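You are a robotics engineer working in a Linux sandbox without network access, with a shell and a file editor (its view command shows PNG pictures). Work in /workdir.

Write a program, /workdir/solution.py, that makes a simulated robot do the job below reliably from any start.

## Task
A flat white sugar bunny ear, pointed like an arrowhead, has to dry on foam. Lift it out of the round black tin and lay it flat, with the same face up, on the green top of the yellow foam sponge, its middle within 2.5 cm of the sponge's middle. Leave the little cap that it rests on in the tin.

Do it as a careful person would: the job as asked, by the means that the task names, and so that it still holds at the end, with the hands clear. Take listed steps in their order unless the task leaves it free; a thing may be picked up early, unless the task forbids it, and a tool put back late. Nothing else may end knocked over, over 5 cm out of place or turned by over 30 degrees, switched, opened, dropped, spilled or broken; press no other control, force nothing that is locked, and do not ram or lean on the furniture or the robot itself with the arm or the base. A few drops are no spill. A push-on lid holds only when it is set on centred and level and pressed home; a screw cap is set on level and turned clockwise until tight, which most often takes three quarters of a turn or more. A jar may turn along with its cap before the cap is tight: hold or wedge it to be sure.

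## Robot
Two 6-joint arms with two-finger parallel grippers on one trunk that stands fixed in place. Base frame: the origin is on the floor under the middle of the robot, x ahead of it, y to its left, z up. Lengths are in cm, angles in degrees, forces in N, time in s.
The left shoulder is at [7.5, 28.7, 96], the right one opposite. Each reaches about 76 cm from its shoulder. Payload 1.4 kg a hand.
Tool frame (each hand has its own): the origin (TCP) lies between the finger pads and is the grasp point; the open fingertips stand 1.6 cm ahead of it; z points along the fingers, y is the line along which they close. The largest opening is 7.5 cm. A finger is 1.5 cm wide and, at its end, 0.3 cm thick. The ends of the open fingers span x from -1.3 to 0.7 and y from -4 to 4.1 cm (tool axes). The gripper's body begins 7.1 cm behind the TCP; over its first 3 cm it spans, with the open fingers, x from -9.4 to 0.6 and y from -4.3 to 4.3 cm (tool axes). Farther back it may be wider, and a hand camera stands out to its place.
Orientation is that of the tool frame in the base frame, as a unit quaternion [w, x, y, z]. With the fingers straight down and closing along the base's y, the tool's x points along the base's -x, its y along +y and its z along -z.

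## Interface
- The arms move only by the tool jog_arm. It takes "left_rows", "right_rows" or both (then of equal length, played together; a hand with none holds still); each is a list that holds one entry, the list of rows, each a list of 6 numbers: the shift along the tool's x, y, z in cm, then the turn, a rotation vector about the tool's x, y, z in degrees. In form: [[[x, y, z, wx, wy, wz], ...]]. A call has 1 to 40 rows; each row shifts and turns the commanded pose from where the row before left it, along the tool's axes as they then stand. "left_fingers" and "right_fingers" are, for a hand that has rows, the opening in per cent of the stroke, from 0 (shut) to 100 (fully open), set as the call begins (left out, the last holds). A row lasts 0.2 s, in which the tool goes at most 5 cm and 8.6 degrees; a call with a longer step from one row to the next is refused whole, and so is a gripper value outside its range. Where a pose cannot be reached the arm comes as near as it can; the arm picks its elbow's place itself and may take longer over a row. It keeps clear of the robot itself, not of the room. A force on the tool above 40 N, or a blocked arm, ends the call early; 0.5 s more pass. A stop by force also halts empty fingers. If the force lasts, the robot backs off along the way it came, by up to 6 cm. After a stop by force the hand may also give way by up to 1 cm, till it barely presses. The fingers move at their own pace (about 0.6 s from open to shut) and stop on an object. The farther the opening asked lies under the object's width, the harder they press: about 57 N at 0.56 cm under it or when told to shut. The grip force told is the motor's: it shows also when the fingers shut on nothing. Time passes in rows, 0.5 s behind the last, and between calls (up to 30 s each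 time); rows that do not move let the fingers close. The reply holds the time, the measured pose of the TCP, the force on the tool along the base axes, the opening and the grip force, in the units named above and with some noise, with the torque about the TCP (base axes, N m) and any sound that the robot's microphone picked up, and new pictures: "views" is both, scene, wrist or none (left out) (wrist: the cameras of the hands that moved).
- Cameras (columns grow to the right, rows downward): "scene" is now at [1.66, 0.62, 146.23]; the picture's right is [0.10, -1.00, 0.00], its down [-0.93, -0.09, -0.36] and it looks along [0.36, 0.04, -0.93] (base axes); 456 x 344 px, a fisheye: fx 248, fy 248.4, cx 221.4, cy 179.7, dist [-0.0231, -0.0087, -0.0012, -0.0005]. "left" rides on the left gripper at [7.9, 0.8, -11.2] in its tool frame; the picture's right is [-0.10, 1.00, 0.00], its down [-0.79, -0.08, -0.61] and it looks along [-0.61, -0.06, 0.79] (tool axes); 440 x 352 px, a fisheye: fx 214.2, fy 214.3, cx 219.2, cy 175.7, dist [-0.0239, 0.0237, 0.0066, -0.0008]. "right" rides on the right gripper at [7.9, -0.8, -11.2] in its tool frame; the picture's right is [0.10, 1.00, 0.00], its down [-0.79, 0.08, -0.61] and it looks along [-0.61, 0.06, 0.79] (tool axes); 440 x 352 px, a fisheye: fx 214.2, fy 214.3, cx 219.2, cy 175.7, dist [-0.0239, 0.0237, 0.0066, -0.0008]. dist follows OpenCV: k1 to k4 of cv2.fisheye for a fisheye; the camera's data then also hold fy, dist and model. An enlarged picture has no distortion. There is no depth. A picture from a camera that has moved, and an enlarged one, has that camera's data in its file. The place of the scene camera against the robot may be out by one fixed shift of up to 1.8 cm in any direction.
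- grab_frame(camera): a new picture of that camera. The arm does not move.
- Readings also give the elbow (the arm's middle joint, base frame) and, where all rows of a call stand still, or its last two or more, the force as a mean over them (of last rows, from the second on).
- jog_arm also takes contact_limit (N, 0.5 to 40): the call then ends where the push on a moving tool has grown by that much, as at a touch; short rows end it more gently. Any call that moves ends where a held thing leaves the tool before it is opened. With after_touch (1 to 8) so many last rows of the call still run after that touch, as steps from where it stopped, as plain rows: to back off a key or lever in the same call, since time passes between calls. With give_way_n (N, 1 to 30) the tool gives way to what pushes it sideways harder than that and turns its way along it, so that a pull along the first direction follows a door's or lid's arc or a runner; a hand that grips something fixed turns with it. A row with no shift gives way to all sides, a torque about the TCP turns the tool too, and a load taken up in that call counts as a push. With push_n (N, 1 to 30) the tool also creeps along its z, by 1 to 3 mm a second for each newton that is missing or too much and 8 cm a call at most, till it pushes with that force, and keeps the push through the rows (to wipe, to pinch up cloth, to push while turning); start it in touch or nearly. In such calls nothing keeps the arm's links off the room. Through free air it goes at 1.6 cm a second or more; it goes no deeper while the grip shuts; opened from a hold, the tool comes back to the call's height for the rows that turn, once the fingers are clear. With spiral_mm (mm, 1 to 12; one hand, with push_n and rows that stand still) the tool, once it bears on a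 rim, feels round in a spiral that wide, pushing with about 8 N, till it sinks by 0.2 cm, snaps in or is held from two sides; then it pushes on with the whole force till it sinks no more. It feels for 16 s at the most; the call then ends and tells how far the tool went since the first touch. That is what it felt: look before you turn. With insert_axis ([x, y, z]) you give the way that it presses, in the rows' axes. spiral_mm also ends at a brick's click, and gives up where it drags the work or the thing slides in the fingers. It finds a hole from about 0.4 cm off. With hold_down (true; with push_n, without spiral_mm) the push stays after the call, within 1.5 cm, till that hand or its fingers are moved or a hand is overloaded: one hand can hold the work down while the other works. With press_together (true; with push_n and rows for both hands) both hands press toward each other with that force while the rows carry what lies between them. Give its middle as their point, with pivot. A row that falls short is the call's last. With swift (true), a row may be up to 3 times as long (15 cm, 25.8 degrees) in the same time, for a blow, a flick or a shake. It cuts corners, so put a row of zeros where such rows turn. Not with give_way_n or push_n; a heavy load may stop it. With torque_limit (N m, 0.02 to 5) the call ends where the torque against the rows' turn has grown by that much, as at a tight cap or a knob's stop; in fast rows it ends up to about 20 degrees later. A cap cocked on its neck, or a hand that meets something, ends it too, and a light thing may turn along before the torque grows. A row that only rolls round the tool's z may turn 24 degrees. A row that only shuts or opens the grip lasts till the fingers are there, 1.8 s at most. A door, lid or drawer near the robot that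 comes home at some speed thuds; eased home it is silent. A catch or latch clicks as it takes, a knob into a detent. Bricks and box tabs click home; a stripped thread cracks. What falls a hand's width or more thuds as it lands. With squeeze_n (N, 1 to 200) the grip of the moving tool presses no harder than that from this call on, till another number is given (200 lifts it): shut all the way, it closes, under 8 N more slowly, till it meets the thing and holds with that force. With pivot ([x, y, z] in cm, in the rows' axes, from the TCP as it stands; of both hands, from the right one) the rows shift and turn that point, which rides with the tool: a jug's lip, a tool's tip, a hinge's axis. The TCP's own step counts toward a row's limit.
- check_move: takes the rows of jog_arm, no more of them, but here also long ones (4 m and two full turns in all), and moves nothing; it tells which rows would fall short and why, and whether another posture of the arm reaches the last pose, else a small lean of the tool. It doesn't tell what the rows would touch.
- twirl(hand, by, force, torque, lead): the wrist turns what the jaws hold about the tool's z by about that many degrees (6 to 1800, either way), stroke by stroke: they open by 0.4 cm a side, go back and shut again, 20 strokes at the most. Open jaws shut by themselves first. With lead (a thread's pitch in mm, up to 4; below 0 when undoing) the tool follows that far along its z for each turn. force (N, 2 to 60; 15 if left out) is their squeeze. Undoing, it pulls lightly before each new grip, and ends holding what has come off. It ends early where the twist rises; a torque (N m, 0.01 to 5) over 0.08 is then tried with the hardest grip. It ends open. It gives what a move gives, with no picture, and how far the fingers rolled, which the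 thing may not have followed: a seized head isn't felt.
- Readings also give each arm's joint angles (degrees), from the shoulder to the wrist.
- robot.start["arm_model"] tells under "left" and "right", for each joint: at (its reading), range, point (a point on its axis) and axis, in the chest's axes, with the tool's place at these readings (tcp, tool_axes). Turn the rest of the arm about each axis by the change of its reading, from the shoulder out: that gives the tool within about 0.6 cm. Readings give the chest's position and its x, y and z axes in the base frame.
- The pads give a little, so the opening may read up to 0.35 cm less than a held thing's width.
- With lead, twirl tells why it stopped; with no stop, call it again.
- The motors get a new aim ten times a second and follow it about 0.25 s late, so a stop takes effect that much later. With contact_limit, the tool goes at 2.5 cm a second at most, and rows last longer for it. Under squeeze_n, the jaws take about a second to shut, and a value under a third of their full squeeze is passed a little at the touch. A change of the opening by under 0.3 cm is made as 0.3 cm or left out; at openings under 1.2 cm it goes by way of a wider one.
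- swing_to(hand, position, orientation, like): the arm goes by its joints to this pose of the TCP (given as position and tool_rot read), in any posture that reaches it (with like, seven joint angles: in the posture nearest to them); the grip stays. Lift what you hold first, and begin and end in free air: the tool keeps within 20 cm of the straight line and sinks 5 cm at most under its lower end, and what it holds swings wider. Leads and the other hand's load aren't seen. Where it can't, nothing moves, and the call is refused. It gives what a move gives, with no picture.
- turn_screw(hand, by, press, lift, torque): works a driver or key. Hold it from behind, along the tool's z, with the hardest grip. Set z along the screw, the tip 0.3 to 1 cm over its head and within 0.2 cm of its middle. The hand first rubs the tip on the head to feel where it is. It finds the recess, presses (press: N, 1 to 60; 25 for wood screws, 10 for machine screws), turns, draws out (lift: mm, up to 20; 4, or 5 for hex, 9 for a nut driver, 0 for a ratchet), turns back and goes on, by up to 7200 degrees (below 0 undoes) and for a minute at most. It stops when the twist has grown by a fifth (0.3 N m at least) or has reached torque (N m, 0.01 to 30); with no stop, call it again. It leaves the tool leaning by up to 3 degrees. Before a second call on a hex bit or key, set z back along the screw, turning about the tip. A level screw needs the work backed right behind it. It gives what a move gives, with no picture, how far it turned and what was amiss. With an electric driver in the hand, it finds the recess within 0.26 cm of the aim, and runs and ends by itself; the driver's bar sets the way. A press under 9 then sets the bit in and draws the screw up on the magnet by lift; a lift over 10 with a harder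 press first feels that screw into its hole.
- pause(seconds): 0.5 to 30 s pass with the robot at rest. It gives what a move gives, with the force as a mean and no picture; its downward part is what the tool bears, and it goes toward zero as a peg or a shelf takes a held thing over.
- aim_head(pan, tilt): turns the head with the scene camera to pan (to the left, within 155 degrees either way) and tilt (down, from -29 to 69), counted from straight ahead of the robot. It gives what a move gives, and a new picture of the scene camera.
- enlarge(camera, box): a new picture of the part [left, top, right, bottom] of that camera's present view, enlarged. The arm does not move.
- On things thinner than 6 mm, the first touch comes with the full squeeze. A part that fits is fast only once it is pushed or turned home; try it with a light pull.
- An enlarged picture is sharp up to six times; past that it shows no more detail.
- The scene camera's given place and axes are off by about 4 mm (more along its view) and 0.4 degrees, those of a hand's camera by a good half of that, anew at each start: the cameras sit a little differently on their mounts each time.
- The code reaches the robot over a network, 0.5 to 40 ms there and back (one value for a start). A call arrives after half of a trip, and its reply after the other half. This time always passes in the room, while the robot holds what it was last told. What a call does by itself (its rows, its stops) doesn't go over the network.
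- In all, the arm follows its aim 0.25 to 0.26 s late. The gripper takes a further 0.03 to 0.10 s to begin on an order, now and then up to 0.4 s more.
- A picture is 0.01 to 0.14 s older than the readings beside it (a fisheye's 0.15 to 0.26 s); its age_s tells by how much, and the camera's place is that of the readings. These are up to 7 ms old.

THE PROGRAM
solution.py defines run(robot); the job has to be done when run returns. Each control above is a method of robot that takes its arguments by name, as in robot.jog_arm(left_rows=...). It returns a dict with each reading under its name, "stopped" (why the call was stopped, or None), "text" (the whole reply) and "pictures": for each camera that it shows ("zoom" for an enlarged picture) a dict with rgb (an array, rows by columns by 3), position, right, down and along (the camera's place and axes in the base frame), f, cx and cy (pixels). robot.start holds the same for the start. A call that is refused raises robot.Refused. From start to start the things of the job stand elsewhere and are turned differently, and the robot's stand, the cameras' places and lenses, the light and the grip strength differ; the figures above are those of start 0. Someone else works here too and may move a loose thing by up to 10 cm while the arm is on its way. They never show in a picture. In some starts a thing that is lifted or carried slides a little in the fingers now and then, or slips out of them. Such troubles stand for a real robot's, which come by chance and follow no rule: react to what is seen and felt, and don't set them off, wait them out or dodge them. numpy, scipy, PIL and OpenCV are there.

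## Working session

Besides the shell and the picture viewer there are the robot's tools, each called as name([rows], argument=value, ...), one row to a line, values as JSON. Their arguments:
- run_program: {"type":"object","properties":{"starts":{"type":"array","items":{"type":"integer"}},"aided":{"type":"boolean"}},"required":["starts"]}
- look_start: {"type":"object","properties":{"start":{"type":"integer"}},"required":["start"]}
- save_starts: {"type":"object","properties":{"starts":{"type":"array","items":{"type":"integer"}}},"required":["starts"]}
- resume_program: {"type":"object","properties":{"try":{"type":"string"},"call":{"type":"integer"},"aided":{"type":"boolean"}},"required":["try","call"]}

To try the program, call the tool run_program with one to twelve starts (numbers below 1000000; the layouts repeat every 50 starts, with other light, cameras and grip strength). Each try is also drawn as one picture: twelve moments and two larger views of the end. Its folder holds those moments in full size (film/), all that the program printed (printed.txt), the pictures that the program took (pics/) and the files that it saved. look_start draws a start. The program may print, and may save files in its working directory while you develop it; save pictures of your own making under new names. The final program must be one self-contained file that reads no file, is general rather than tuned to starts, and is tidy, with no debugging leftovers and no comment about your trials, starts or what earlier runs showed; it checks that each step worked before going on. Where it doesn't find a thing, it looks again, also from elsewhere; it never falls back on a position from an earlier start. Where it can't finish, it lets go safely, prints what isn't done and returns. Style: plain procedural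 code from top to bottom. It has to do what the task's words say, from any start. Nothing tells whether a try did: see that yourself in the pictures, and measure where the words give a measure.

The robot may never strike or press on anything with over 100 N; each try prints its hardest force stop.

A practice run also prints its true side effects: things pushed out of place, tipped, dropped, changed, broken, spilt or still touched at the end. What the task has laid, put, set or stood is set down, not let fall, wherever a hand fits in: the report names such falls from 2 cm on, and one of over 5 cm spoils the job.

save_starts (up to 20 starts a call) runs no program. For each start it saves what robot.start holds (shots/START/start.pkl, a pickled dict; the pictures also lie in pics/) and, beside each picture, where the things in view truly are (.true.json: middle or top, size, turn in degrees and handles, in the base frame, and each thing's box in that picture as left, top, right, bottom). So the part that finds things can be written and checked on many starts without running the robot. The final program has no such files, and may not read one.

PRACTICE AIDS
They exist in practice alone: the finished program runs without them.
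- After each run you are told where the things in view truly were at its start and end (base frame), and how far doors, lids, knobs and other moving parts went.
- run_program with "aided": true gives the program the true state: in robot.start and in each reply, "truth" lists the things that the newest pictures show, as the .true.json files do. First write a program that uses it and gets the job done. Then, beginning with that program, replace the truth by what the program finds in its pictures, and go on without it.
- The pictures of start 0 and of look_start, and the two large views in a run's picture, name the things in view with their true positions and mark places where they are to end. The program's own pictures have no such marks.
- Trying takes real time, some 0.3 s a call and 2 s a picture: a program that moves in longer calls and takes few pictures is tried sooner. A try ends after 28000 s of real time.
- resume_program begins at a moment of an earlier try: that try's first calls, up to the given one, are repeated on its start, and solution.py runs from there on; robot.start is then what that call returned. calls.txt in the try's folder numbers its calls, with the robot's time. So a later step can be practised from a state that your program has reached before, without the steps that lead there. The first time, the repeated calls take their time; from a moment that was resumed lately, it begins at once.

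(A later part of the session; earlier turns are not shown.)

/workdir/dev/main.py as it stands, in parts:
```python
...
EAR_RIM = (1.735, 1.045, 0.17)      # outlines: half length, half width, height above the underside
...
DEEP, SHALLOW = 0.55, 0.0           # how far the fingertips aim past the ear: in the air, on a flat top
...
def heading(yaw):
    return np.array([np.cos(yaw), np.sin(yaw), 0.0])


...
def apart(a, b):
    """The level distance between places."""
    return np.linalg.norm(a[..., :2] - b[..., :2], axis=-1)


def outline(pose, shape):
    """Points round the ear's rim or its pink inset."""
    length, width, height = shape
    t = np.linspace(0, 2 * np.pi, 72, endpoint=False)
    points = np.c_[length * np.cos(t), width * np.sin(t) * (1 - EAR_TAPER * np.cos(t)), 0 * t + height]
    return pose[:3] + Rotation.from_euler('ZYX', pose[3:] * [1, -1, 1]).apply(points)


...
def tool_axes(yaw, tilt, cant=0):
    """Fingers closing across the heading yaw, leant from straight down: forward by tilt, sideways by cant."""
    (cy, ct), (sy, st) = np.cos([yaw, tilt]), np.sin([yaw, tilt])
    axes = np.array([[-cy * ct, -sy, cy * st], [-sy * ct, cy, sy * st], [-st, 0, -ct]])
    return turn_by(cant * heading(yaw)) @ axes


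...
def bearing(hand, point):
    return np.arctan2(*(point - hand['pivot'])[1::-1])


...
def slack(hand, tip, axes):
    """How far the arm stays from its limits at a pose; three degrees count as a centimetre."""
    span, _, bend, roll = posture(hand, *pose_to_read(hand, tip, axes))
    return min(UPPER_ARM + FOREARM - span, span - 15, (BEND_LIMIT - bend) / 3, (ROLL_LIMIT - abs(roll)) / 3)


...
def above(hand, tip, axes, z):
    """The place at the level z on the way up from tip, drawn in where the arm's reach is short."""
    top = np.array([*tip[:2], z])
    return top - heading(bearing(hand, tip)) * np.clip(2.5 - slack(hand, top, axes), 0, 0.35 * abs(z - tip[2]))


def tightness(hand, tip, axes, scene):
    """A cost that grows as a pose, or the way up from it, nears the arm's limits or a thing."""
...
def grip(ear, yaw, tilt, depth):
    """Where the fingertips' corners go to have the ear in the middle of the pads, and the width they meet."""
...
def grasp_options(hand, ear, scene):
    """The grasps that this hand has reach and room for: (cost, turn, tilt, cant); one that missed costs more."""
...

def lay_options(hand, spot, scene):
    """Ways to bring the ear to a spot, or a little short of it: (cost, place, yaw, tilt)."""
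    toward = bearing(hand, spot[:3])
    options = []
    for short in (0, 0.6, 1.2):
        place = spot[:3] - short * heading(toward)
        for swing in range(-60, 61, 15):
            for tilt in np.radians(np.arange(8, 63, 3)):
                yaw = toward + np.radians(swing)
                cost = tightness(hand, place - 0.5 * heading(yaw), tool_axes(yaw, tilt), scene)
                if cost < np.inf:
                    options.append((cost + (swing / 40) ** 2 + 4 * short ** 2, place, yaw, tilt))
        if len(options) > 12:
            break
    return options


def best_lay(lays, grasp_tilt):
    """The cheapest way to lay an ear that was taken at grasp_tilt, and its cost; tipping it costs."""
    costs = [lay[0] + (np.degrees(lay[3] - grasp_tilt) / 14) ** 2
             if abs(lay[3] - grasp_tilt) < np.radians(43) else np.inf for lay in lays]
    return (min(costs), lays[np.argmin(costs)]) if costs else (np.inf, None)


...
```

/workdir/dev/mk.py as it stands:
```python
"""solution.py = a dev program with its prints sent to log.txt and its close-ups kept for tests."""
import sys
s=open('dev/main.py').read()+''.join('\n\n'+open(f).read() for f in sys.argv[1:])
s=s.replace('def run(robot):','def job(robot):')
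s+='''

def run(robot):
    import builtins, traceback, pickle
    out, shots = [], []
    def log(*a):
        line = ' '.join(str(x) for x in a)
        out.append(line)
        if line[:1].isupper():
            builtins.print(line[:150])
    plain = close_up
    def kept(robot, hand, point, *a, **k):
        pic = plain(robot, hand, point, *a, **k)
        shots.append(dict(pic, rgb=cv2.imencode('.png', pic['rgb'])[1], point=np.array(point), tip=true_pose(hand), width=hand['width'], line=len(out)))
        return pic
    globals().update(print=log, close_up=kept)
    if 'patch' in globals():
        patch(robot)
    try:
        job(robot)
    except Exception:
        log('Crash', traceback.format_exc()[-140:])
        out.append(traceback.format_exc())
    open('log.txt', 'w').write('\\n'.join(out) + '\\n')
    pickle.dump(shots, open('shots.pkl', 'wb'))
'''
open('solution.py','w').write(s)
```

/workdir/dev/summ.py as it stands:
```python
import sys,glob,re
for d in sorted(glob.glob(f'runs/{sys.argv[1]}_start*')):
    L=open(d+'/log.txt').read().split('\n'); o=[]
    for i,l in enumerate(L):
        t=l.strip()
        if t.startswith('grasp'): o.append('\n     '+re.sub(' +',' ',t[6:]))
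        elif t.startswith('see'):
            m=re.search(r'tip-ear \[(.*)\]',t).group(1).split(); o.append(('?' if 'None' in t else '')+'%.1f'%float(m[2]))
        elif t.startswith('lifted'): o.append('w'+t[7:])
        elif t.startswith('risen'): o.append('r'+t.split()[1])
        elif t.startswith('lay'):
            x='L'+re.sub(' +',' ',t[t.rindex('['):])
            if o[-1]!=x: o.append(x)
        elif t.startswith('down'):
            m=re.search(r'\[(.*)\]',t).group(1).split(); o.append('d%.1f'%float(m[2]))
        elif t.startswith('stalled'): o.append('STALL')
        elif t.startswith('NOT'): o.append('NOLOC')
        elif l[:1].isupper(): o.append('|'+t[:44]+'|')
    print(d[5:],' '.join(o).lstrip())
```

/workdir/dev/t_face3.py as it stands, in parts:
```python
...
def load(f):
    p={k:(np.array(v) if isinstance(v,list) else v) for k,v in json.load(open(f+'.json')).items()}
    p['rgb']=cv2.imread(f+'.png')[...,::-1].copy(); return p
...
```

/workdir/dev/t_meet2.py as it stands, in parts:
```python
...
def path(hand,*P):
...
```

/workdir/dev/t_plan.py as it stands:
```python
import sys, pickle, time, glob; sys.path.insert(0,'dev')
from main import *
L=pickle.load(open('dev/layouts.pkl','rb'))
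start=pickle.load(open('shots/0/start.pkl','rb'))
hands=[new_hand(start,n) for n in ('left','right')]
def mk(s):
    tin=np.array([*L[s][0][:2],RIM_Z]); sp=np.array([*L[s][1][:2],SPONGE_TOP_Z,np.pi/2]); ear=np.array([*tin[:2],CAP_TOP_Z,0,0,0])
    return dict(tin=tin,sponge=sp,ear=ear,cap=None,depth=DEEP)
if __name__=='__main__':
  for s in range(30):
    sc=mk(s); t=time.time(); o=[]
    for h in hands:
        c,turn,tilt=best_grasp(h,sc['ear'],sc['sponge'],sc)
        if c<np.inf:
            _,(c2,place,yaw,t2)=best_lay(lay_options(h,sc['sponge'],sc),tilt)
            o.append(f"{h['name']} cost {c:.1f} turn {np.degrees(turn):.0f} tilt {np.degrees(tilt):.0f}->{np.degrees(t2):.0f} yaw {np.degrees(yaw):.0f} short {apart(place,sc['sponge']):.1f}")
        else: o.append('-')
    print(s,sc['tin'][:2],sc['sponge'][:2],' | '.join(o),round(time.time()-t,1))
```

```bash
cd /workdir; python dev/summ.py 078; cat runs/078_start544/log.txt | cut -c1-520 | sed -n 1,140p
```

```text
078_start1008 left 1.9 [270. 20. 5.] slack 2.7 0.7 0.0 -0.6 -0.8 w3.39 r3.39 L[-9.64 20. ] d1.9 d1.2 d1.0 d0.5 |Done: the ear lies pink face up on the spong|
078_start1026 right 6.9 [ 90. 22.5 -10. ] slack 2.7 0.9 -0.0 -0.5 -0.6 w3.32 r3.32 L[22.21 53. ] L[22.21 56. ] d2.0 d1.2 d0.8 d0.5 |Done: the ear lies pink face up on the spong|
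078_start1226 right 6.79 [ 90. 25. -10.] slack 3.0 0.7 -0.0 -0.5 -0.6 w3.38 r3.38 L[20.45 56. ] d1.9 d1.4 d1.0 d0.4 |Done: the ear lies pink face up on the spong|
078_start1812 NOLOC 
     right 3.9 [90. 22.5 0. ] slack 7.9 0.8 -0.2 -0.8 -0.9 w3.4 r3.4 L[49.63 53. ] L[49.63 50. ] d1.9 d1.4 d0.8 d0.3 |Done: the ear lies pink face up on the spong|
078_start206 right 4.3 [90. 22.5 -5. ] slack 3.6 0.8 -0.1 -0.6 -0.6 w3.38 r3.38 L[41.15 50. ] d2.0 d1.7 d0.9 d0.6 |The right hand stopped early: stopped in row| 
     left 1.57 [ 0. 17.5 0. ] slack 2.4 1.3 0.8 0.1 0.0 w2.08 r2.08 L[-17.15 23. ] d1.9 d1.3 d0.7 d0.4 |Done: the ear lies pink face up on the spong|
078_start255 right 5.16 [90. 25. -5.] slack 3.4 0.8 -0.2 -0.5 -0.8 w3.39 r3.39 L[49.47 53. ] d2.0 d1.6 d0.9 d0.6 d0.1 |Done: the ear lies pink face up on the spong|
078_start273 left 2.12 [270. 20. 5.] slack 2.5 1.1 -0.2 0.4 0.2 -0.2 -0.2 -0.2 -0.8 -0.8 w3.39 r3.39 L[-20.49 26. ] d2.3 d1.3 d0.8 d0.5 |Done: the ear lies pink face up on the spong|
078_start344 right 14.07 [90. 22.5 -5. ] slack 6.7 0.8 -0.1 -0.7 -0.8 w3.39 r3.39 L[41.58 62. ] L[41.61 59. ] d1.9 d1.3 d0.7 d0.4 
     left 2.36 [ 0. 22.5 0. ] slack 2.5 1.4 0.6 0.1 -0.1 w2.07 r2.07 L[-10.66 29. ] d2.2 d1.4 d0.7 d0.5 |Done: the ear lies pink face up on the spong|
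078_start36 left 3.0 [270. 20. 10.] slack 2.5 0.7 0.7 0.2 -0.3 -0.3 -0.6 -0.6 w3.36 r3.36 L[-9.4 20. ] d2.3 d1.9 d1.1 d0.6 d0.4 |Done: the ear lies pink face up on the spong|
078_start41 right 11.18 [ 90. 25. -10.] slack 2.7 0.9 -0.0 -0.5 -0.7 w3.33 r3.33 L[33.92 59. ] d2.1 d1.3 d0.4 |Done: the ear lies pink face up on the spong|
078_start444 right 13.66 [90. 25. -5.] slack 7.1 0.7 -0.2 -0.5 -0.7 w3.39 r3.39 L[43.36 62. ] |The right hand stopped early: stopped in row| L[43.37 59. ] 
     right 28.21 [90. 25. 0.] slack 3.3 ?1.5 ?0.5 ?0.4 ?-0.0 ?-0.2 w3.39 r3.39 L[38.5 26. ] d1.9 d1.1 d0.8 d0.4 
     left 1.56 [ 0. 20. 0.] slack 9.1 ?1.6 ?0.5 ?-0.1 ?-0.1 w2.06 r2.09 7.7 4.3 2.2 0.9 -0.4 -0.7 -0.7 L[43.37 59. ] d1.8 |The right hand stopped early: stopped in row| 
     left 2.73 [180. 25. 0.] slack 2.4 1.1 1.1 0.5 0.3 -0.1 -0.1 w2.09 r2.09 L[-9.88 32. ] d1.7 d1.0 d0.7 d0.4 |Done: the ear lies pink face up on the spong|
078_start544 right 15.75 [90. 25. -5.] slack 7.0 0.6 0.4 0.2 0.1 -0.6 -0.6 w3.38 r3.38 L[42.13 62. ] L[42.13 59. ] |The right hand stopped early: stopped in row| d0.1 
     left 2.34 [ 0. 22.5 0. ] slack 3.0 1.4 0.0 0.1 0.2 0.6 0.4 -0.3 -0.3 w2.07 r2.07 L[-9.18 32. ] d2.2 d1.5 d0.9 d0.5 |Done: the ear lies pink face up on the spong|
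      parked True [ 0.13 -0.18  0.01]
      parked True [-0.08 -0.06  0.  ]
      tin score 0.55 0.19
      ear scores [0.92 1.   0.38 1.   0.97 0.  ]
      pink 0.115 False
   scene tin [ 55.88 -16.16  83.5 ] sponge [62.45 21.05 79.2   1.65] ear [ 56.21 -16.15  77.5    6.29   0.     0.  ] True
      located left 232 [1.2  1.34 0.15] [0.75 0.11 0.75] tip [ 28.27  47.43 100.19]
      located right 84 [ 1.26  0.87 -0.66] [-2.88  3.34  2.06] tip [ 27.87 -43.52  99.42]
   plan [62.45 21.05 79.2   1.65] [  inf 14.36]
      tips right 0 68 [ 0.45 -0.11  1.54]
      arrived [ 0.11 -0.02  0.39]
      located right 32 [ 1.78 -0.19 -0.29] [-1.67  2.83  2.82] tip [ 57.03 -18.15  89.69]
   approach 89.0 [ 56.19 -16.2   77.65   6.28   0.     0.  ] 1.0
      pink 0.203 False
   grasp right 15.75 [90. 25. -5.] slack 7.0
      arrived [-0.12 -0.31 -0.77]
   approach 88.0 [ 56.23 -16.12  77.55   6.28   0.     0.  ] 1.0
      pink 0.202 False
      arrived [ 0.06 -0.06  0.13]
   approach 83.5 [ 56.17 -16.14  77.43   6.28   0.     0.01] 1.0
      pink 0.21 False
      arrived [ 0.33 -0.    0.87]
   approach 80.5 [ 56.18 -16.13  77.43   6.27   0.01   0.01] 1.0
      pink 0.206 False
         lead 0.88 3.13
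      see [ 56.21 -16.2   77.51   6.26   0.01   0.01] 1.0 w 4.81 tip-ear [-0.15 -0.62  0.62]
         lead 0.54 0.17
      see [ 56.2  -16.19  77.48   6.26   0.01   0.01] 1.0 w 4.81 tip-ear [-0.26 -0.63  0.39]
         lead 0.24 0.18
      see [ 56.19 -16.19  77.51   6.26   0.01   0.01] 1.0 w 4.81 tip-ear [-0.14 -0.49  0.19]
         lead 0.37 0.3
      see [ 56.18 -16.18  77.5    6.26   0.01   0.01] 1.0 w 4.81 tip-ear [-0.16 -0.42  0.06]
         lead 0.51 0.67
      see [ 56.2  -16.24  77.47   6.26   0.01   0.01] 1.0 w 4.81 tip-ear [-0.05 -0.4  -0.6 ]
      see [ 56.27 -16.21  77.49   6.25   0.01   0.01] 1.0 w 3.38 tip-ear [ 0.07 -0.34 -0.59]
         lead -0.5 3.2
   lifted 3.38
   risen 3.38 [ 56.1  -16.53  86.01]
   lay 28.65 [61.56 20.24 79.2 ] [42.13 62.  ]
   beside [-2.92 -6.69  0.  ] 3.1 3.1
      located right 132 [ 2.65  0.07 -0.83] [-0.88  3.93  0.51] tip [58.78 12.55 86.57]
      share 0.99 [62.09 20.05 79.2   1.65]
      sponge [62.45 21.05 79.2   1.65] w 3.38
   lay 20.08 [61.56 20.24 79.2 ] [42.13 59.  ]
   sunk [-3.38 -7.43  3.38]
   crossed [-0.48 -0.57  2.99]
      located right 93 [ 2.72 -0.09 -0.95] [-0.67  4.1   0.3 ] tip [61.28 19.53 81.96]
      sponge None w 3.38
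         lead 0.23 1.2
The right hand stopped early: stopped in row 13 (right hand): the force on the tool passed its limit at 40 N (the readings are from after the stop); the commanded pose is now the measured one
       ['t: 52.7', "right joints allow a turn about the tool's z of: [120.0, -120.0]", 'stops so far: 1, the hardest at 40 N', 'stopped in row 13 (right hand): the force on the tool passed its limit at 40 N (the readings are from after the stop); the commanded pose is now the measured one'] [44.0, 84.4, 0.0, 21.8, 12.0, 92.4, 0.1] tip [61.51 19.96 79.25] slack 0.1383807228078453 0.08872416917683523
      down [-0.18 -0.4   0.05] 3.38
      parked True [-0.24 -0.56 -0.1 ]
      parked True [ 0.14 -0.47 -1.36]
      tin score 0.55 0.2
      ear scores [0.43 0.49 0.36 0.61 0.81 0.79]
      pink 0.098 False
   scene tin [ 55.88 -16.04  83.5 ] sponge [62.59 20.86 79.2   1.73] ear [60.84 18.98 79.2   5.62  0.    0.  ] True
      located left 220 [1.15 1.5  0.14] [0.79 0.16 0.51] tip [ 27.16  46.6  100.03]
      located right 68 [ 1.54  0.79 -0.76] [-3.01  3.69  1.87] tip [ 26.16 -44.02 101.56]
   plan [62.59 20.86 79.2   1.73] [2.34  inf]
      tips left 0 68 [ 0.98 -0.08  1.36]
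      arrived [0.13 0.74 0.38]
      located left 698 [1.44 1.07 0.06] [-0.05  0.48  0.67] tip [58.29 20.41 89.27]
   approach 89.0 [60.85 18.95 79.26  5.62  0.02  0.  ] 1.0
      pink 0.167 False
   grasp left 2.34 [ 0.  22.5  0. ] slack 3.0
      arrived [-0.15  0.67  0.47]
   approach 88.0 [60.89 19.1  79.26  5.62  0.02  0.  ] 1.0
      pink 0.169 False
      arrived [-0.11  0.6   0.59]
   approach 85.2 [60.89 19.01 79.14  5.62  0.02  0.01] 1.0
      pink 0.173 False
      arrived [0.   0.63 0.54]
   approach 82.2 [60.86 19.03 79.23  5.62  0.03  0.01] 1.0
      pink 0.162 True
         lead 0.65 2.26
      see [60.69 18.76 79.25  5.6   0.02  0.03] 1.0 w 3.5 tip-ear [0.01 0.83 1.44]
         lead 1.11 0.6
      see [60.75 18.71 79.26  5.61  0.04  0.02] 1.0 w 3.5 tip-ear [-0.75  0.64  0.01]
         lead 0.44 0.16
      see [60.78 18.66 79.27  5.61  0.04  0.02] 1.0 w 3.5 tip-ear [-0.72  0.59  0.07]
         lead 0.45 0.13
      see [60.79 18.64 79.24  5.61  0.03  0.02] 1.0 w 3.5 tip-ear [-0.66  0.5   0.24]
         lead 0.32 0.08
      see [60.74 18.65 79.26  5.6   0.03  0.01] 1.0 w 3.5 tip-ear [-0.41  0.42  0.55]
         lead 0.27 0.64
      see [60.73 18.67 79.24  5.6   0.03  0.01] 1.0 w 3.5 tip-ear [-0.22  0.34  0.38]
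         lead 0.75 0.59
      see [60.78 18.7  79.26  5.61  0.03  0.01] 1.0 w 3.5 tip-ear [-0.26  0.34 -0.34]
      see [61.   18.83 79.12  5.66  0.05  0.02] 1.0 w 2.07 tip-ear [-0.37  0.27 -0.31]
         lead -0.42 3.2
   lifted 2.07
   risen 2.07 [58.8  19.86 85.74]
   lay 0.76 [62.59 20.86 79.2 ] [-9.18 32.  ]
   beside [-8.02 -0.1   0.  ] 11.1 11.1
      located left 612 [1.48 1.26 0.04] [0.12 0.46 0.92] tip [54.52 21.77 86.45]
      share 0.88 [61.94 20.84 79.2   1.77]
      sponge [62.59 20.86 79.2   1.73] w 2.07
   lay 0.75 [62.59 20.86 79.2 ] [-9.18 32.  ]
   sunk [-7.72  0.54  2.96]
   crossed [0.05 0.57 2.85]
      located left 439 [1.51 1.03 0.03] [0.14 0.46 1.11] tip [62.44 21.25 82.03]
      share 0.98 [62.11 20.87 79.2   1.81]
      sponge [62.59 20.86 79.2   1.73] w 2.07
         lead 0.54 0.91
      down [0.12 0.19 2.22] 2.07
         lead 0.57 0.89
      down [0.35 0.2  1.48] 2.07
         lead 0.71 0.59
      down [0.3  0.23 0.91] 2.07
         lead 0.74 0.36
      down [0.23 0.16 0.51] 2.07
      parked True [-0.   -0.3   0.14]
      parked True [ 0.27 -0.66 -1.19]
      tin score 0.55 0.19
      ear scores [0.46 0.71 0.38 0.61 0.99 0.97]
      pink 0.092 False
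   scene tin [ 55.88 -16.04  83.5 ] sponge [62.16 20.75 79.2   1.79] ear [63.04 21.2  79.2   6.16  0.    0.  ] True
      located left 210 [1.29 1.44 0.16] [0.67 0.29 0.65] tip [ 26.92  46.55 100.02]
      located right 92 [ 1.41  0.74 -0.77] [-3.14  3.76  1.85] tip [ 26.56 -45.37 101.2 ]
Done: the ear lies pink face up on the sponge, 1.0 cm from its middle.
```

View /workdir/runs/078_start544/film.png

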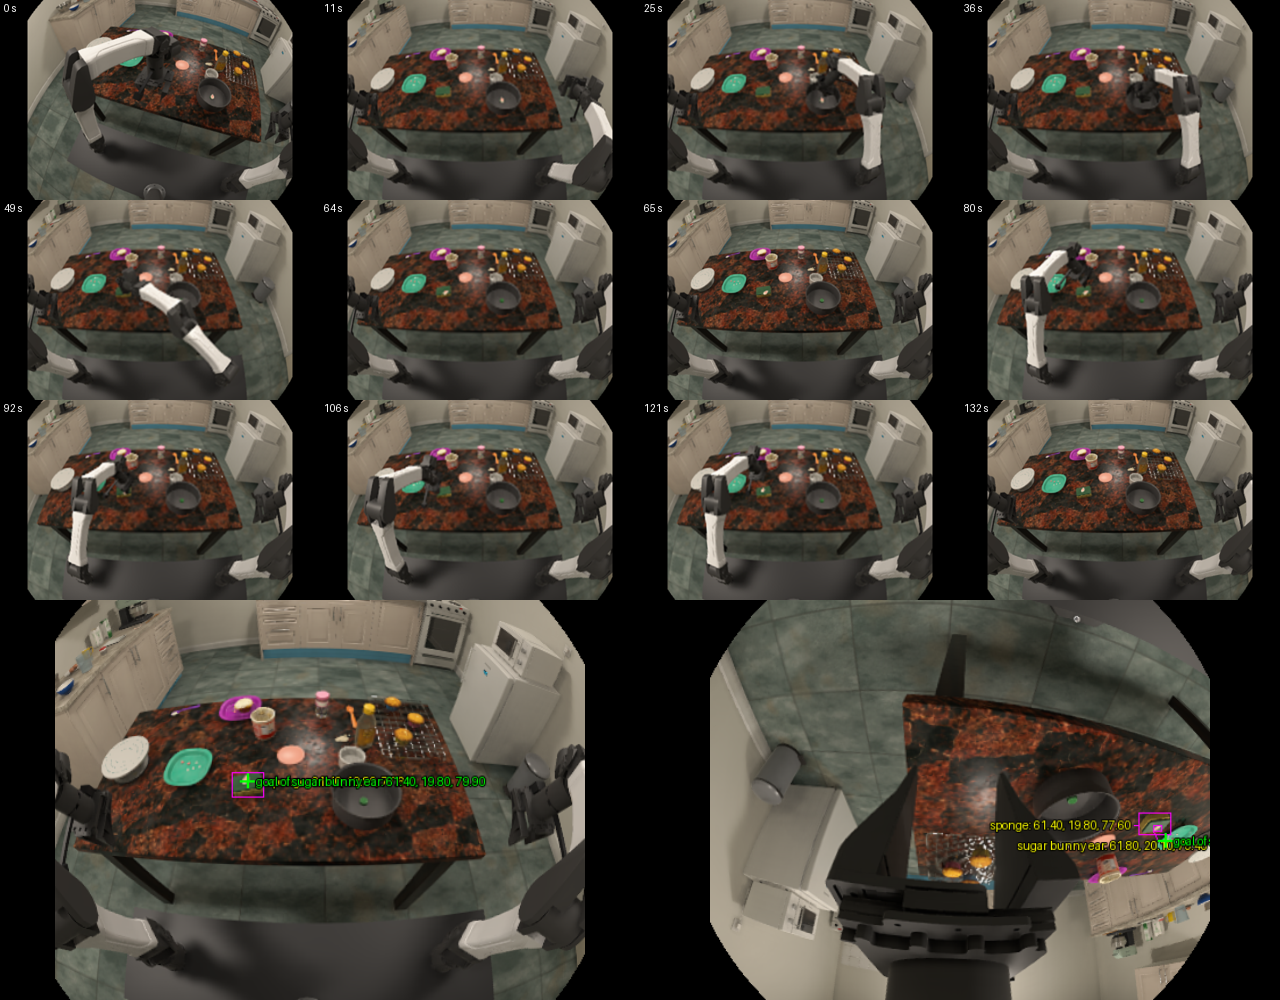

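save_starts(starts=[30,31,32,33,34,35,36,37,38,39,40,42,43,44,45,46,47,48,49])

```text
shots/30: start.pkl, pics/000_scene.true.json, pics/000_right.true.json, pics/000_left.true.json
shots/31: start.pkl, pics/000_scene.true.json, pics/000_right.true.json, pics/000_left.true.json
shots/32: start.pkl, pics/000_scene.true.json, pics/000_right.true.json, pics/000_left.true.json
shots/33: start.pkl, pics/000_scene.true.json, pics/000_right.true.json, pics/000_left.true.json
shots/34: start.pkl, pics/000_scene.true.json, pics/000_right.true.json, pics/000_left.true.json
shots/35: start.pkl, pics/000_scene.true.json, pics/000_right.true.json, pics/000_left.true.json
shots/36: start.pkl, pics/000_scene.true.json, pics/000_right.true.json, pics/000_left.true.json
shots/37: start.pkl, pics/000_scene.true.json, pics/000_right.true.json, pics/000_left.true.json
shots/38: start.pkl, pics/000_scene.true.json, pics/000_right.true.json, pics/000_left.true.json
shots/39: start.pkl, pics/000_scene.true.json, pics/000_right.true.json, pics/000_left.true.json
shots/40: start.pkl, pics/000_scene.true.json, pics/000_right.true.json, pics/000_left.true.json
shots/42: start.pkl, pics/000_scene.true.json, pics/000_right.true.json, pics/000_left.true.json
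shots/43: start.pkl, pics/000_scene.true.json, pics/000_right.true.json, pics/000_left.true.json
shots/44: start.pkl, pics/000_scene.true.json, pics/000_right.true.json, pics/000_left.true.json
shots/45: start.pkl, pics/000_scene.true.json, pics/000_right.true.json, pics/000_left.true.json
shots/46: start.pkl, pics/000_scene.true.json, pics/000_right.true.json, pics/000_left.true.json
shots/47: start.pkl, pics/000_scene.true.json, pics/000_right.true.json, pics/000_left.true.json
shots/48: start.pkl, pics/000_scene.true.json, pics/000_right.true.json, pics/000_left.true.json
shots/49: start.pkl, pics/000_scene.true.json, pics/000_right.true.json, pics/000_left.true.json
```

```bash
cd /workdir; cat dev/t_plan2.py; python -c "
import pickle; L=pickle.load(open('dev/layouts.pkl','rb')); print(type(L), len(L)); print(L[0] if not isinstance(L,dict) else list(L.items())[:2])"; python -c "
import json; print(json.dumps(json.load(open('/workdir/shots/41/pics/000_scene.true.json')))[:1500])"
```

```text
import sys; sys.path.insert(0,'dev')
from t_plan import *
from multiprocessing import Pool
def one(s):
    sc=mk(s); o=[]
    for h in hands:
        G=grasp_options(h,sc['ear'],sc); lays=lay_options(h,sc['sponge'],sc)
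        on={t:best_lay(lays,t) for t in {g[2] for g in G}}
        c,g,turn,tilt,cant=min([(c+0.5*on[t][0],c,tu,t,ca) for c,tu,t,ca in G],default=(np.inf,0,0,0,0))
        if c<np.inf:
            c2,(_,place,yaw,t2)=on[tilt]
            tip,_=grip(sc['ear'],turn,tilt,DEEP)
            o.append(f"{h['name'][0]} g{g:5.1f} l{c2:5.1f} turn {np.degrees(turn):3.0f} tilt {np.degrees(tilt):.0f}->{np.degrees(t2):.0f} cant {np.degrees(cant):.0f} sl {slack(h,tip,tool_axes(turn,tilt,cant)):4.1f}/{slack(h,place,tool_axes(yaw,t2)):4.1f} short {apart(place,sc['sponge']):.1f}")
        else: o.append('-')
    return f"{s:2d} {sc['tin'][:2]} {sc['sponge'][:2]} "+' | '.join(o)
if __name__=='__main__':
    print('\n'.join(Pool(4).map(one,range(30))))
<class 'dict'> 30
[(0, ([51.0, -15.0, 79.7], [48.7, 18.1, 77.6])), (1, ([46.0, -14.2, 79.7], [47.8, 19.2, 77.6]))]
{"time_s": 0.0, "things": [{"name": "sugar bunny ear", "centre": [61.0, -17.0, 77.7], "size": [3.5, 2.2, 0.4], "yaw": 0.0, "tilt": 0, "foot_top_z": [77.5, 77.9]}, {"name": "sponge", "centre": [67.5, 10.5, 77.6], "corners": [[72.7, 11.8, 76.3], [64.3, 14.8, 77.7], [62.3, 9.2, 76.3], [70.7, 6.1, 76.3]], "top_z": 79.2, "box": [191, 102, 214, 117]}, {"name": "cake tin", "centre": [61.0, -17.0, 79.7], "size": [21.0, 20.7, 7.5], "yaw": -90.0, "tilt": 0, "foot_top_z": [76.0, 83.5], "box": [247, 88, 303, 145]}]}
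```

```bash
cd /workdir; cat dev/t_plan.py | head -30; python - <<'EOF'
import pickle, json, glob
L=pickle.load(open('dev/layouts.pkl','rb'))
for s in range(30,50):
    T={}
    for f in glob.glob(f'shots/{s}/pics/*.true.json'):
        for t in json.load(open(f))['things']: T[t['name']]=t['centre']
    tin=T.get('cake tin') or T.get('sugar bunny ear')
    print(s,tin,T.get('sponge'))
    if tin and T.get('sponge'): L[s]=([*tin[:2],79.7],T['sponge'])
pickle.dump(L,open('dev/layouts.pkl','wb'))
EOF
```

```text
import sys, pickle, time, glob; sys.path.insert(0,'dev')
from main import *
L=pickle.load(open('dev/layouts.pkl','rb'))
start=pickle.load(open('shots/0/start.pkl','rb'))
hands=[new_hand(start,n) for n in ('left','right')]
def mk(s):
    tin=np.array([*L[s][0][:2],RIM_Z]); sp=np.array([*L[s][1][:2],SPONGE_TOP_Z,np.pi/2]); ear=np.array([*tin[:2],CAP_TOP_Z,0,0,0])
    return dict(tin=tin,sponge=sp,ear=ear,cap=None,depth=DEEP)
if __name__=='__main__':
  for s in range(30):
    sc=mk(s); t=time.time(); o=[]
    for h in hands:
        c,turn,tilt=best_grasp(h,sc['ear'],sc['sponge'],sc)
        if c<np.inf:
            _,(c2,place,yaw,t2)=best_lay(lay_options(h,sc['sponge'],sc),tilt)
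            o.append(f"{h['name']} cost {c:.1f} turn {np.degrees(turn):.0f} tilt {np.degrees(tilt):.0f}->{np.degrees(t2):.0f} yaw {np.degrees(yaw):.0f} short {apart(place,sc['sponge']):.1f}")
        else: o.append('-')
    print(s,sc['tin'][:2],sc['sponge'][:2],' | '.join(o),round(time.time()-t,1))
30 [51.0, -18.6, 79.7] [57.6, -1.2, 77.6]
31 [51.0, -16.4, 79.7] [59.8, 14.2, 77.6]
32 [51.0, -15.8, 79.7] [58.2, 17.9, 77.6]
33 [51.0, -3.7, 79.7] [59.3, 28.2, 77.6]
34 [48.2, -17.0, 79.7] [55.2, 6.7, 77.6]
35 [42.9, -12.0, 79.7] [38.0, 22.0, 77.6]
36 [51.0, -7.1, 79.7] [44.5, 24.9, 77.6]
37 [52.5, -12.0, 79.7] [46.2, 15.1, 77.6]
38 [46.0, -9.4, 79.7] [47.6, 12.1, 77.6]
39 [51.0, -21.3, 79.7] [58.9, 10.7, 77.6]
40 [51.0, -8.1, 79.7] [54.9, 20.4, 77.6]
41 [61.0, -17.0, 79.7] [67.5, 10.5, 77.6]
42 [56.0, -14.8, 79.7] [45.6, 13.2, 77.6]
43 [51.6, -12.0, 79.7] [50.0, 9.0, 77.6]
44 [55.3, -17.0, 79.7] [61.6, 20.1, 77.6]
45 [56.0, -15.3, 79.7] [53.7, 15.2, 77.6]
46 [48.0, -17.0, 79.7] [40.7, 14.5, 77.6]
47 [56.0, -19.7, 79.7] [56.3, -2.3, 77.6]
48 [53.4, -7.0, 79.7] [56.5, 25.4, 77.6]
49 None [53.2, 17.9, 77.6]
```

```bash
cd /workdir; cat > dev/t_plan3.py <<'EOF'
import sys; sys.path.insert(0,'dev')
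from t_plan import *
from multiprocessing import Pool
def one(s):
    sc=mk(s); o=[]
    for h in hands:
        G=grasp_options(h,sc['ear'],sc); lays=lay_options(h,sc['sponge'],sc)
        on={t:best_lay(lays,t) for t in {g[2] for g in G}}
        c,g,turn,tilt,cant=min([(c+0.5*on[t][0],c,tu,t,ca) for c,tu,t,ca in G],default=(np.inf,0,0,0,0))
        if c<np.inf:
            c2,(_,place,yaw,t2)=on[tilt]
            tip,_=grip(sc['ear'],turn,tilt,DEEP); ax=tool_axes(turn,tilt,cant)
            rim=(outline(sc['ear'],(*EAR_RIM[:2],0.2))-tip)@ax; rim-=[0,rim[:,1].mean(),0]
            a2=tool_axes(yaw,t2); about=rim@a2.T; goal=place-[*about.mean(0)[:2],min(about[:,2].min()-0.2,0)]
            hover=above(h,goal,a2,goal[2]+2.5)
            o.append((c,f"{h['name'][0]} c{c:5.1f} g{g:5.1f} l{c2:5.1f} tilt {np.degrees(tilt):.0f}->{np.degrees(t2):.0f} sl grasp {slack(h,tip,ax):4.1f} goal {slack(h,goal,a2):4.1f} hover {slack(h,hover,a2):4.1f} behind {(place-goal)@heading(yaw):.2f} short {apart(place,sc['sponge']):.1f}"))
    return f"{s:2d} {sc['tin'][:2]} {sc['sponge'][:2]} "+(min(o)[1] if o else '-')
if __name__=='__main__':
    print('\n'.join(Pool(4).map(one,sorted(L))))
EOF
python dev/t_plan3.py
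```

```text
 0 [ 51. -15.] [48.7 18.1] r c  2.2 g  0.9 l  2.7 tilt 22->41 sl grasp  7.2 goal  2.2 hover  2.5 behind 0.22 short 0.0
 1 [ 46.  -14.2] [47.8 19.2] r c  2.1 g  0.7 l  2.8 tilt 22->41 sl grasp 11.9 goal  2.0 hover  2.5 behind 0.22 short 0.0
 2 [38.6 -7. ] [40.8 19.5] l c  0.8 g  0.7 l  0.0 tilt 20->20 sl grasp  7.2 goal 16.1 hover 16.9 behind 0.51 short 0.0
 3 [ 51.  -16.9] [51.3  2.6] r c  1.2 g  0.7 l  1.0 tilt 20->29 sl grasp  7.3 goal  5.5 hover  5.0 behind 0.39 short 0.0
 4 [ 56.  -16.9] [58.5  0. ] r c  2.6 g  1.3 l  2.4 tilt 20->32 sl grasp  2.5 goal  2.2 hover  2.5 behind 0.34 short 0.0
 5 [ 55.5 -12. ] [50.3 22.9] r c  4.6 g  1.7 l  5.8 tilt 22->53 sl grasp  2.2 goal  2.0 hover  2.5 behind 0.03 short 0.0
 6 [ 56. -14.] [57.  14.3] r c  4.1 g  1.7 l  4.8 tilt 22->50 sl grasp  2.2 goal  2.4 hover  2.5 behind 0.08 short 0.0
 7 [ 51.  -12.9] [59.5 20.4] r c  9.6 g  0.9 l 17.4 tilt 22->59 sl grasp  6.8 goal  0.6 hover  1.4 behind -0.07 short 1.2
 8 [51.  -2.5] [53.5 23. ] l c  2.0 g  1.9 l  0.1 tilt 22->23 sl grasp  2.8 goal 10.6 hover 10.0 behind 0.49 short 0.0
 9 [46.4 -7. ] [45.7 27.3] l c  1.7 g  1.7 l  0.0 tilt 22->23 sl grasp  2.2 goal 18.1 hover 17.8 behind 0.49 short 0.0
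10 [ 51.  -12.1] [47.8 10.8] r c  1.5 g  1.0 l  1.1 tilt 22->29 sl grasp  6.6 goal  3.0 hover  2.5 behind 0.40 short 0.0
11 [41.8 -7. ] [50.9 24.8] l c  1.2 g  1.2 l  0.1 tilt 22->23 sl grasp  5.7 goal 13.3 hover 12.7 behind 0.49 short 0.0
12 [ 50.4 -12. ] [51.9 22.1] r c  4.0 g  0.9 l  6.2 tilt 22->53 sl grasp  7.1 goal  1.6 hover  2.3 behind 0.03 short 0.0
13 [ 51.  -12.5] [53.7  3.6] r c  2.0 g  1.0 l  2.0 tilt 22->29 sl grasp  6.7 goal  2.7 hover  2.5 behind 0.40 short 0.0
14 [51.  -7.6] [52.4 20. ] l c  3.3 g  3.3 l  0.1 tilt 25->26 sl grasp  2.4 goal 12.4 hover 11.8 behind 0.46 short 0.0
15 [ 51.  -23.6] [55.3  2.7] r c  1.4 g  0.7 l  1.4 tilt 20->29 sl grasp  8.1 goal  2.2 hover  2.5 behind 0.39 short 0.0
16 [ 46.  -15.7] [38.4  2.1] r c  0.6 g  0.5 l  0.2 tilt 18->17 sl grasp 11.6 goal 10.2 hover  9.6 behind 0.54 short 0.0
17 [45.2 -7. ] [50.4 27.9] l c  1.5 g  1.4 l  0.1 tilt 20->20 sl grasp  2.3 goal 12.7 hover 12.0 behind 0.51 short 0.0
18 [ 49.1 -12. ] [43.  18.8] r c  1.6 g  0.8 l  1.7 tilt 22->35 sl grasp  8.4 goal  2.8 hover  2.5 behind 0.31 short 0.0
19 [ 51.  -14.6] [47.9 21.7] r c  2.9 g  0.9 l  4.0 tilt 22->47 sl grasp  7.1 goal  2.3 hover  2.5 behind 0.13 short 0.0
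20 [ 56.  -17.3] [54.7 14.7] r c  3.4 g  1.5 l  3.8 tilt 22->44 sl grasp  2.7 goal  1.6 hover  2.2 behind 0.17 short 0.0
21 [ 48.2 -17. ] [48.5  9.7] r c  1.2 g  0.6 l  1.3 tilt 20->29 sl grasp 10.1 goal  3.2 hover  2.7 behind 0.39 short 0.0
22 [ 51.  -14.1] [48.9 14.8] r c  1.8 g  0.9 l  1.9 tilt 22->35 sl grasp  7.0 goal  2.0 hover  2.4 behind 0.31 short 0.0
23 [51.  -4.1] [58.4 12.4] l c  2.4 g  2.1 l  0.6 tilt 25->29 sl grasp  2.6 goal  6.1 hover  5.6 behind 0.42 short 0.0
24 [51.  -7.1] [52.4 13.2] r c  2.7 g  1.3 l  2.9 tilt 22->41 sl grasp  7.1 goal  2.7 hover  2.5 behind 0.22 short 0.0
25 [ 40. -12.] [35.5  9. ] r c  0.6 g  0.5 l  0.2 tilt 18->20 sl grasp 16.0 goal  8.3 hover  7.7 behind 0.50 short 0.0
26 [56.  -8.8] [60.7  9.9] r c  4.8 g  1.9 l  5.8 tilt 22->50 sl grasp  3.0 goal  1.7 hover  2.3 behind 0.08 short 0.0
27 [49.4 -7. ] [49.9 10.3] r c  2.0 g  1.0 l  2.1 tilt 22->32 sl grasp  6.5 goal  3.1 hover  2.7 behind 0.36 short 0.0
28 [ 51.  -23.5] [57.1  5.5] r c  1.9 g  0.8 l  2.1 tilt 22->35 sl grasp  8.1 goal  1.8 hover  2.2 behind 0.31 short 0.0
29 [ 43. -12.] [40.9 11. ] r c  0.8 g  0.6 l  0.6 tilt 20->26 sl grasp 13.7 goal  6.1 hover  5.6 behind 0.43 short 0.0
30 [ 51.  -18.6] [57.6 -1.2] r c  1.6 g  0.7 l  1.9 tilt 20->29 sl grasp  7.6 goal  2.3 hover  2.5 behind 0.39 short 0.0
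31 [ 51.  -16.4] [59.8 14.2] r c  4.1 g  0.9 l  6.4 tilt 22->53 sl grasp  7.5 goal  1.4 hover  2.1 behind 0.03 short 0.0
32 [ 51.  -15.8] [58.2 17.9] r c  4.9 g  0.9 l  8.0 tilt 22->56 sl grasp  7.4 goal  1.2 hover  1.9 behind -0.02 short 0.0
33 [51.  -3.7] [59.3 28.2] l c  2.2 g  2.1 l  0.3 tilt 25->29 sl grasp  2.8 goal  8.0 hover  7.5 behind 0.42 short 0.0
34 [ 48.2 -17. ] [55.2  6.7] r c  1.7 g  0.7 l  1.8 tilt 22->35 sl grasp 10.3 goal  2.6 hover  2.5 behind 0.31 short 0.0
35 [ 42.9 -12. ] [38. 22.] r c  1.5 g  0.7 l  1.7 tilt 22->35 sl grasp 14.2 goal  3.0 hover  2.5 behind 0.31 short 0.0
36 [51.  -7.1] [44.5 24.9] l c  3.3 g  3.3 l  0.1 tilt 25->26 sl grasp  2.7 goal 15.8 hover 16.6 behind 0.46 short 0.0
37 [ 52.5 -12. ] [46.2 15.1] r c  1.9 g  1.3 l  1.4 tilt 22->32 sl grasp  7.3 goal  2.3 hover  2.5 behind 0.36 short 0.0
38 [46.  -9.4] [47.6 12.1] r c  1.4 g  0.6 l  1.6 tilt 20->29 sl grasp 10.0 goal  2.2 hover  2.5 behind 0.39 short 0.0
39 [ 51.  -21.3] [58.9 10.7] r c  2.8 g  0.8 l  4.0 tilt 22->47 sl grasp  8.0 goal  2.1 hover  2.5 behind 0.13 short 0.0
40 [51.  -8.1] [54.9 20.4] l c  3.6 g  3.6 l  0.1 tilt 25->26 sl grasp  2.1 goal 10.1 hover  9.5 behind 0.46 short 0.0
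41 [ 61. -17.] [67.5 10.5] r c 12.4 g  3.2 l 18.3 tilt 22->59 sl grasp  2.3 goal  0.5 hover  1.3 behind -0.06 short 1.2
42 [ 56.  -14.8] [45.6 13.2] r c  2.1 g  1.6 l  1.1 tilt 22->29 sl grasp  2.3 goal  2.8 hover  2.5 behind 0.40 short 0.0
43 [ 51.6 -12. ] [50.  9.] r c  1.7 g  1.1 l  1.2 tilt 22->29 sl grasp  6.0 goal  2.6 hover  2.5 behind 0.40 short 0.0
44 [ 55.3 -17. ] [61.6 20.1] r c 17.4 g  1.5 l 31.8 tilt 22->62 sl grasp  3.4 goal  0.1 hover  1.0 behind -0.11 short 1.2
45 [ 56.  -15.3] [53.7 15.2] r c  3.2 g  1.5 l  3.4 tilt 22->44 sl grasp  2.4 goal  2.0 hover  2.5 behind 0.17 short 0.0
46 [ 48. -17.] [40.7 14.5] r c  1.1 g  0.6 l  1.0 tilt 20->29 sl grasp 10.3 goal  4.9 hover  4.4 behind 0.39 short 0.0
47 [ 56.  -19.7] [56.3 -2.3] r c  2.1 g  1.4 l  1.5 tilt 20->26 sl grasp  2.8 goal  2.6 hover  2.5 behind 0.43 short 0.0
48 [53.4 -7. ] [56.5 25.4] l c  7.1 g  7.0 l  0.1 tilt 28->29 sl grasp  1.4 goal 10.6 hover 10.0 behind 0.43 short 0.0
```

```bash
cd /workdir; cp dev/main.py dev/main_v12a.py; python - <<'EOF'
s=open('dev/main.py').read()
old=s[s.index("def lay_options"):s.index("def best_lay")]
new='''def lay_options(hand, spot, scene):
    """Ways to bring the ear to a spot, or a little short of it: (cost, place, yaw, tilt)."""
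    toward = bearing(hand, spot[:3])
    options = []
    for short in (0, 0.6):
        place = spot[:3] - short * heading(toward)
        for swing in range(-60, 61, 15):
            for tilt in np.radians(np.arange(8, 63, 3)):
                yaw = toward + np.radians(swing)
                cost = tightness(hand, place, tool_axes(yaw, tilt), scene)
                if cost < np.inf:
                    options.append((cost + (swing / 40) ** 2 + 4 * short ** 2, place, yaw, tilt))
        if len(options) > 12:
            break
    return options


'''
s=s.replace(old,new)
open('dev/main.py','w').write(s)
EOF
python dev/t_plan3.py | awk '{print}' | cut -c1-140; python dev/mk.py
```

```text
 0 [ 51. -15.] [48.7 18.1] r c  2.4 g  0.9 l  3.1 tilt 22->41 sl grasp  7.2 goal  2.2 hover  2.5 behind 0.22 short 0.0
 1 [ 46.  -14.2] [47.8 19.2] r c  2.3 g  0.7 l  3.3 tilt 22->44 sl grasp 11.9 goal  3.2 hover  2.8 behind 0.17 short 0.0
 2 [38.6 -7. ] [40.8 19.5] l c  0.8 g  0.7 l  0.0 tilt 20->20 sl grasp  7.2 goal 16.1 hover 16.9 behind 0.51 short 0.0
 3 [ 51.  -16.9] [51.3  2.6] r c  1.3 g  0.7 l  1.0 tilt 20->23 sl grasp  7.3 goal  2.9 hover  2.5 behind 0.47 short 0.0
 4 [ 56.  -16.9] [58.5  0. ] r c  2.7 g  1.3 l  2.8 tilt 20->32 sl grasp  2.5 goal  2.2 hover  2.5 behind 0.34 short 0.0
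 5 [ 55.5 -12. ] [50.3 22.9] r c  4.8 g  1.7 l  6.3 tilt 22->53 sl grasp  2.2 goal  2.0 hover  2.5 behind 0.03 short 0.0
 6 [ 56. -14.] [57.  14.3] r c  4.2 g  1.7 l  4.9 tilt 22->50 sl grasp  2.2 goal  2.4 hover  2.5 behind 0.08 short 0.0
 7 [ 51.  -12.9] [59.5 20.4] l c 11.7 g 11.7 l  0.1 tilt 35->35 sl grasp  1.8 goal  9.5 hover  9.1 behind 0.27 short 0.0
 8 [51.  -2.5] [53.5 23. ] l c  2.0 g  1.9 l  0.1 tilt 22->23 sl grasp  2.8 goal 10.6 hover 10.0 behind 0.49 short 0.0
 9 [46.4 -7. ] [45.7 27.3] l c  1.7 g  1.7 l  0.0 tilt 22->23 sl grasp  2.2 goal 18.1 hover 17.8 behind 0.49 short 0.0
10 [ 51.  -12.1] [47.8 10.8] r c  1.5 g  1.0 l  1.1 tilt 22->29 sl grasp  6.6 goal  3.0 hover  2.5 behind 0.40 short 0.0
11 [41.8 -7. ] [50.9 24.8] l c  1.2 g  1.2 l  0.1 tilt 22->23 sl grasp  5.7 goal 13.3 hover 12.7 behind 0.49 short 0.0
12 [ 50.4 -12. ] [51.9 22.1] r c  4.4 g  0.9 l  7.0 tilt 22->53 sl grasp  7.1 goal  1.6 hover  2.3 behind 0.03 short 0.0
13 [ 51.  -12.5] [53.7  3.6] r c  1.9 g  1.0 l  1.9 tilt 22->29 sl grasp  6.7 goal  2.7 hover  2.5 behind 0.40 short 0.0
14 [51.  -7.6] [52.4 20. ] l c  3.3 g  3.3 l  0.1 tilt 25->26 sl grasp  2.4 goal 12.4 hover 11.8 behind 0.46 short 0.0
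15 [ 51.  -23.6] [55.3  2.7] r c  1.5 g  0.8 l  1.3 tilt 22->32 sl grasp  8.1 goal  3.6 hover  3.1 behind 0.36 short 0.0
16 [ 46.  -15.7] [38.4  2.1] r c  0.6 g  0.5 l  0.2 tilt 18->17 sl grasp 11.6 goal 10.2 hover  9.6 behind 0.54 short 0.0
17 [45.2 -7. ] [50.4 27.9] l c  1.5 g  1.4 l  0.1 tilt 20->20 sl grasp  2.3 goal 12.7 hover 12.0 behind 0.51 short 0.0
18 [ 49.1 -12. ] [43.  18.8] r c  1.6 g  0.8 l  1.7 tilt 22->35 sl grasp  8.4 goal  2.8 hover  2.5 behind 0.31 short 0.0
19 [ 51.  -14.6] [47.9 21.7] r c  3.0 g  0.9 l  4.2 tilt 22->47 sl grasp  7.1 goal  2.3 hover  2.5 behind 0.13 short 0.0
20 [ 56.  -17.3] [54.7 14.7] r c  3.5 g  1.5 l  4.0 tilt 22->47 sl grasp  2.7 goal  2.8 hover  2.5 behind 0.13 short 0.0
21 [ 48.2 -17. ] [48.5  9.7] r c  1.3 g  0.6 l  1.3 tilt 20->29 sl grasp 10.1 goal  3.2 hover  2.7 behind 0.39 short 0.0
22 [ 51.  -14.1] [48.9 14.8] r c  2.0 g  0.9 l  2.1 tilt 22->38 sl grasp  7.0 goal  3.3 hover  2.9 behind 0.27 short 0.0
23 [51.  -4.1] [58.4 12.4] l c  2.5 g  2.1 l  0.7 tilt 25->29 sl grasp  2.6 goal  6.1 hover  5.6 behind 0.42 short 0.0
24 [51.  -7.1] [52.4 13.2] r c  2.7 g  1.3 l  2.9 tilt 22->41 sl grasp  7.1 goal  2.7 hover  2.5 behind 0.22 short 0.0
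25 [ 40. -12.] [35.5  9. ] r c  0.6 g  0.5 l  0.3 tilt 18->20 sl grasp 16.0 goal  8.3 hover  7.7 behind 0.50 short 0.0
26 [56.  -8.8] [60.7  9.9] r c  5.1 g  1.9 l  6.4 tilt 22->50 sl grasp  3.0 goal  1.7 hover  2.3 behind 0.08 short 0.0
27 [49.4 -7. ] [49.9 10.3] r c  2.0 g  1.0 l  2.0 tilt 22->32 sl grasp  6.5 goal  2.8 hover  2.5 behind 0.36 short 0.0
28 [ 51.  -23.5] [57.1  5.5] r c  1.9 g  0.8 l  2.1 tilt 22->38 sl grasp  8.1 goal  3.1 hover  2.7 behind 0.27 short 0.0
29 [ 43. -12.] [40.9 11. ] r c  0.9 g  0.6 l  0.6 tilt 20->26 sl grasp 13.7 goal  6.1 hover  5.6 behind 0.43 short 0.0
30 [ 51.  -18.6] [57.6 -1.2] r c  1.7 g  0.8 l  1.7 tilt 22->32 sl grasp  7.8 goal  3.3 hover  2.8 behind 0.36 short 0.0
31 [ 51.  -16.4] [59.8 14.2] r c  4.4 g  0.9 l  7.1 tilt 22->56 sl grasp  7.5 goal  2.4 hover  2.5 behind -0.02 short 0.0
32 [ 51.  -15.8] [58.2 17.9] r c  5.5 g  0.9 l  9.3 tilt 22->56 sl grasp  7.4 goal  1.8 hover  2.5 behind -0.02 short 0.6
33 [51.  -3.7] [59.3 28.2] l c  2.3 g  2.1 l  0.3 tilt 25->29 sl grasp  2.8 goal  8.0 hover  7.5 behind 0.42 short 0.0
34 [ 48.2 -17. ] [55.2  6.7] r c  1.7 g  0.7 l  1.9 tilt 22->35 sl grasp 10.3 goal  2.6 hover  2.5 behind 0.31 short 0.0
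35 [ 42.9 -12. ] [38. 22.] r c  1.5 g  0.7 l  1.7 tilt 22->35 sl grasp 14.2 goal  3.0 hover  2.5 behind 0.31 short 0.0
36 [51.  -7.1] [44.5 24.9] l c  3.3 g  3.3 l  0.0 tilt 25->26 sl grasp  2.7 goal 15.8 hover 16.6 behind 0.46 short 0.0
37 [ 52.5 -12. ] [46.2 15.1] r c  2.1 g  1.3 l  1.7 tilt 22->35 sl grasp  7.3 goal  3.6 hover  3.2 behind 0.31 short 0.0
38 [46.  -9.4] [47.6 12.1] r c  1.5 g  0.7 l  1.5 tilt 22->32 sl grasp 10.5 goal  3.2 hover  2.7 behind 0.36 short 0.0
39 [ 51.  -21.3] [58.9 10.7] r c  3.0 g  0.8 l  4.4 tilt 22->47 sl grasp  8.0 goal  2.1 hover  2.5 behind 0.13 short 0.0
40 [51.  -8.1] [54.9 20.4] l c  3.6 g  3.6 l  0.1 tilt 25->26 sl grasp  2.1 goal 10.1 hover  9.5 behind 0.46 short 0.0
41 [ 61. -17.] [67.5 10.5] r c 16.0 g  3.2 l 25.5 tilt 22->62 sl grasp  2.3 goal  0.8 hover  1.6 behind -0.11 short 0.6
42 [ 56.  -14.8] [45.6 13.2] r c  2.1 g  1.6 l  1.1 tilt 22->29 sl grasp  2.3 goal  2.8 hover  2.5 behind 0.40 short 0.0
43 [ 51.6 -12. ] [50.  9.] r c  1.7 g  1.1 l  1.3 tilt 22->29 sl grasp  6.0 goal  2.6 hover  2.5 behind 0.40 short 0.0
44 [ 55.3 -17. ] [61.6 20.1] -
45 [ 56.  -15.3] [53.7 15.2] r c  3.5 g  1.5 l  3.9 tilt 22->44 sl grasp  2.4 goal  2.0 hover  2.5 behind 0.17 short 0.0
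46 [ 48. -17.] [40.7 14.5] r c  1.1 g  0.6 l  1.1 tilt 20->26 sl grasp 10.3 goal  3.6 hover  3.1 behind 0.43 short 0.0
47 [ 56.  -19.7] [56.3 -2.3] r c  2.2 g  1.4 l  1.6 tilt 20->26 sl grasp  2.8 goal  2.6 hover  2.5 behind 0.43 short 0.0
48 [53.4 -7. ] [56.5 25.4] l c  7.1 g  7.0 l  0.1 tilt 28->29 sl grasp  1.4 goal 10.6 hover 10.0 behind 0.43 short 0.0
```

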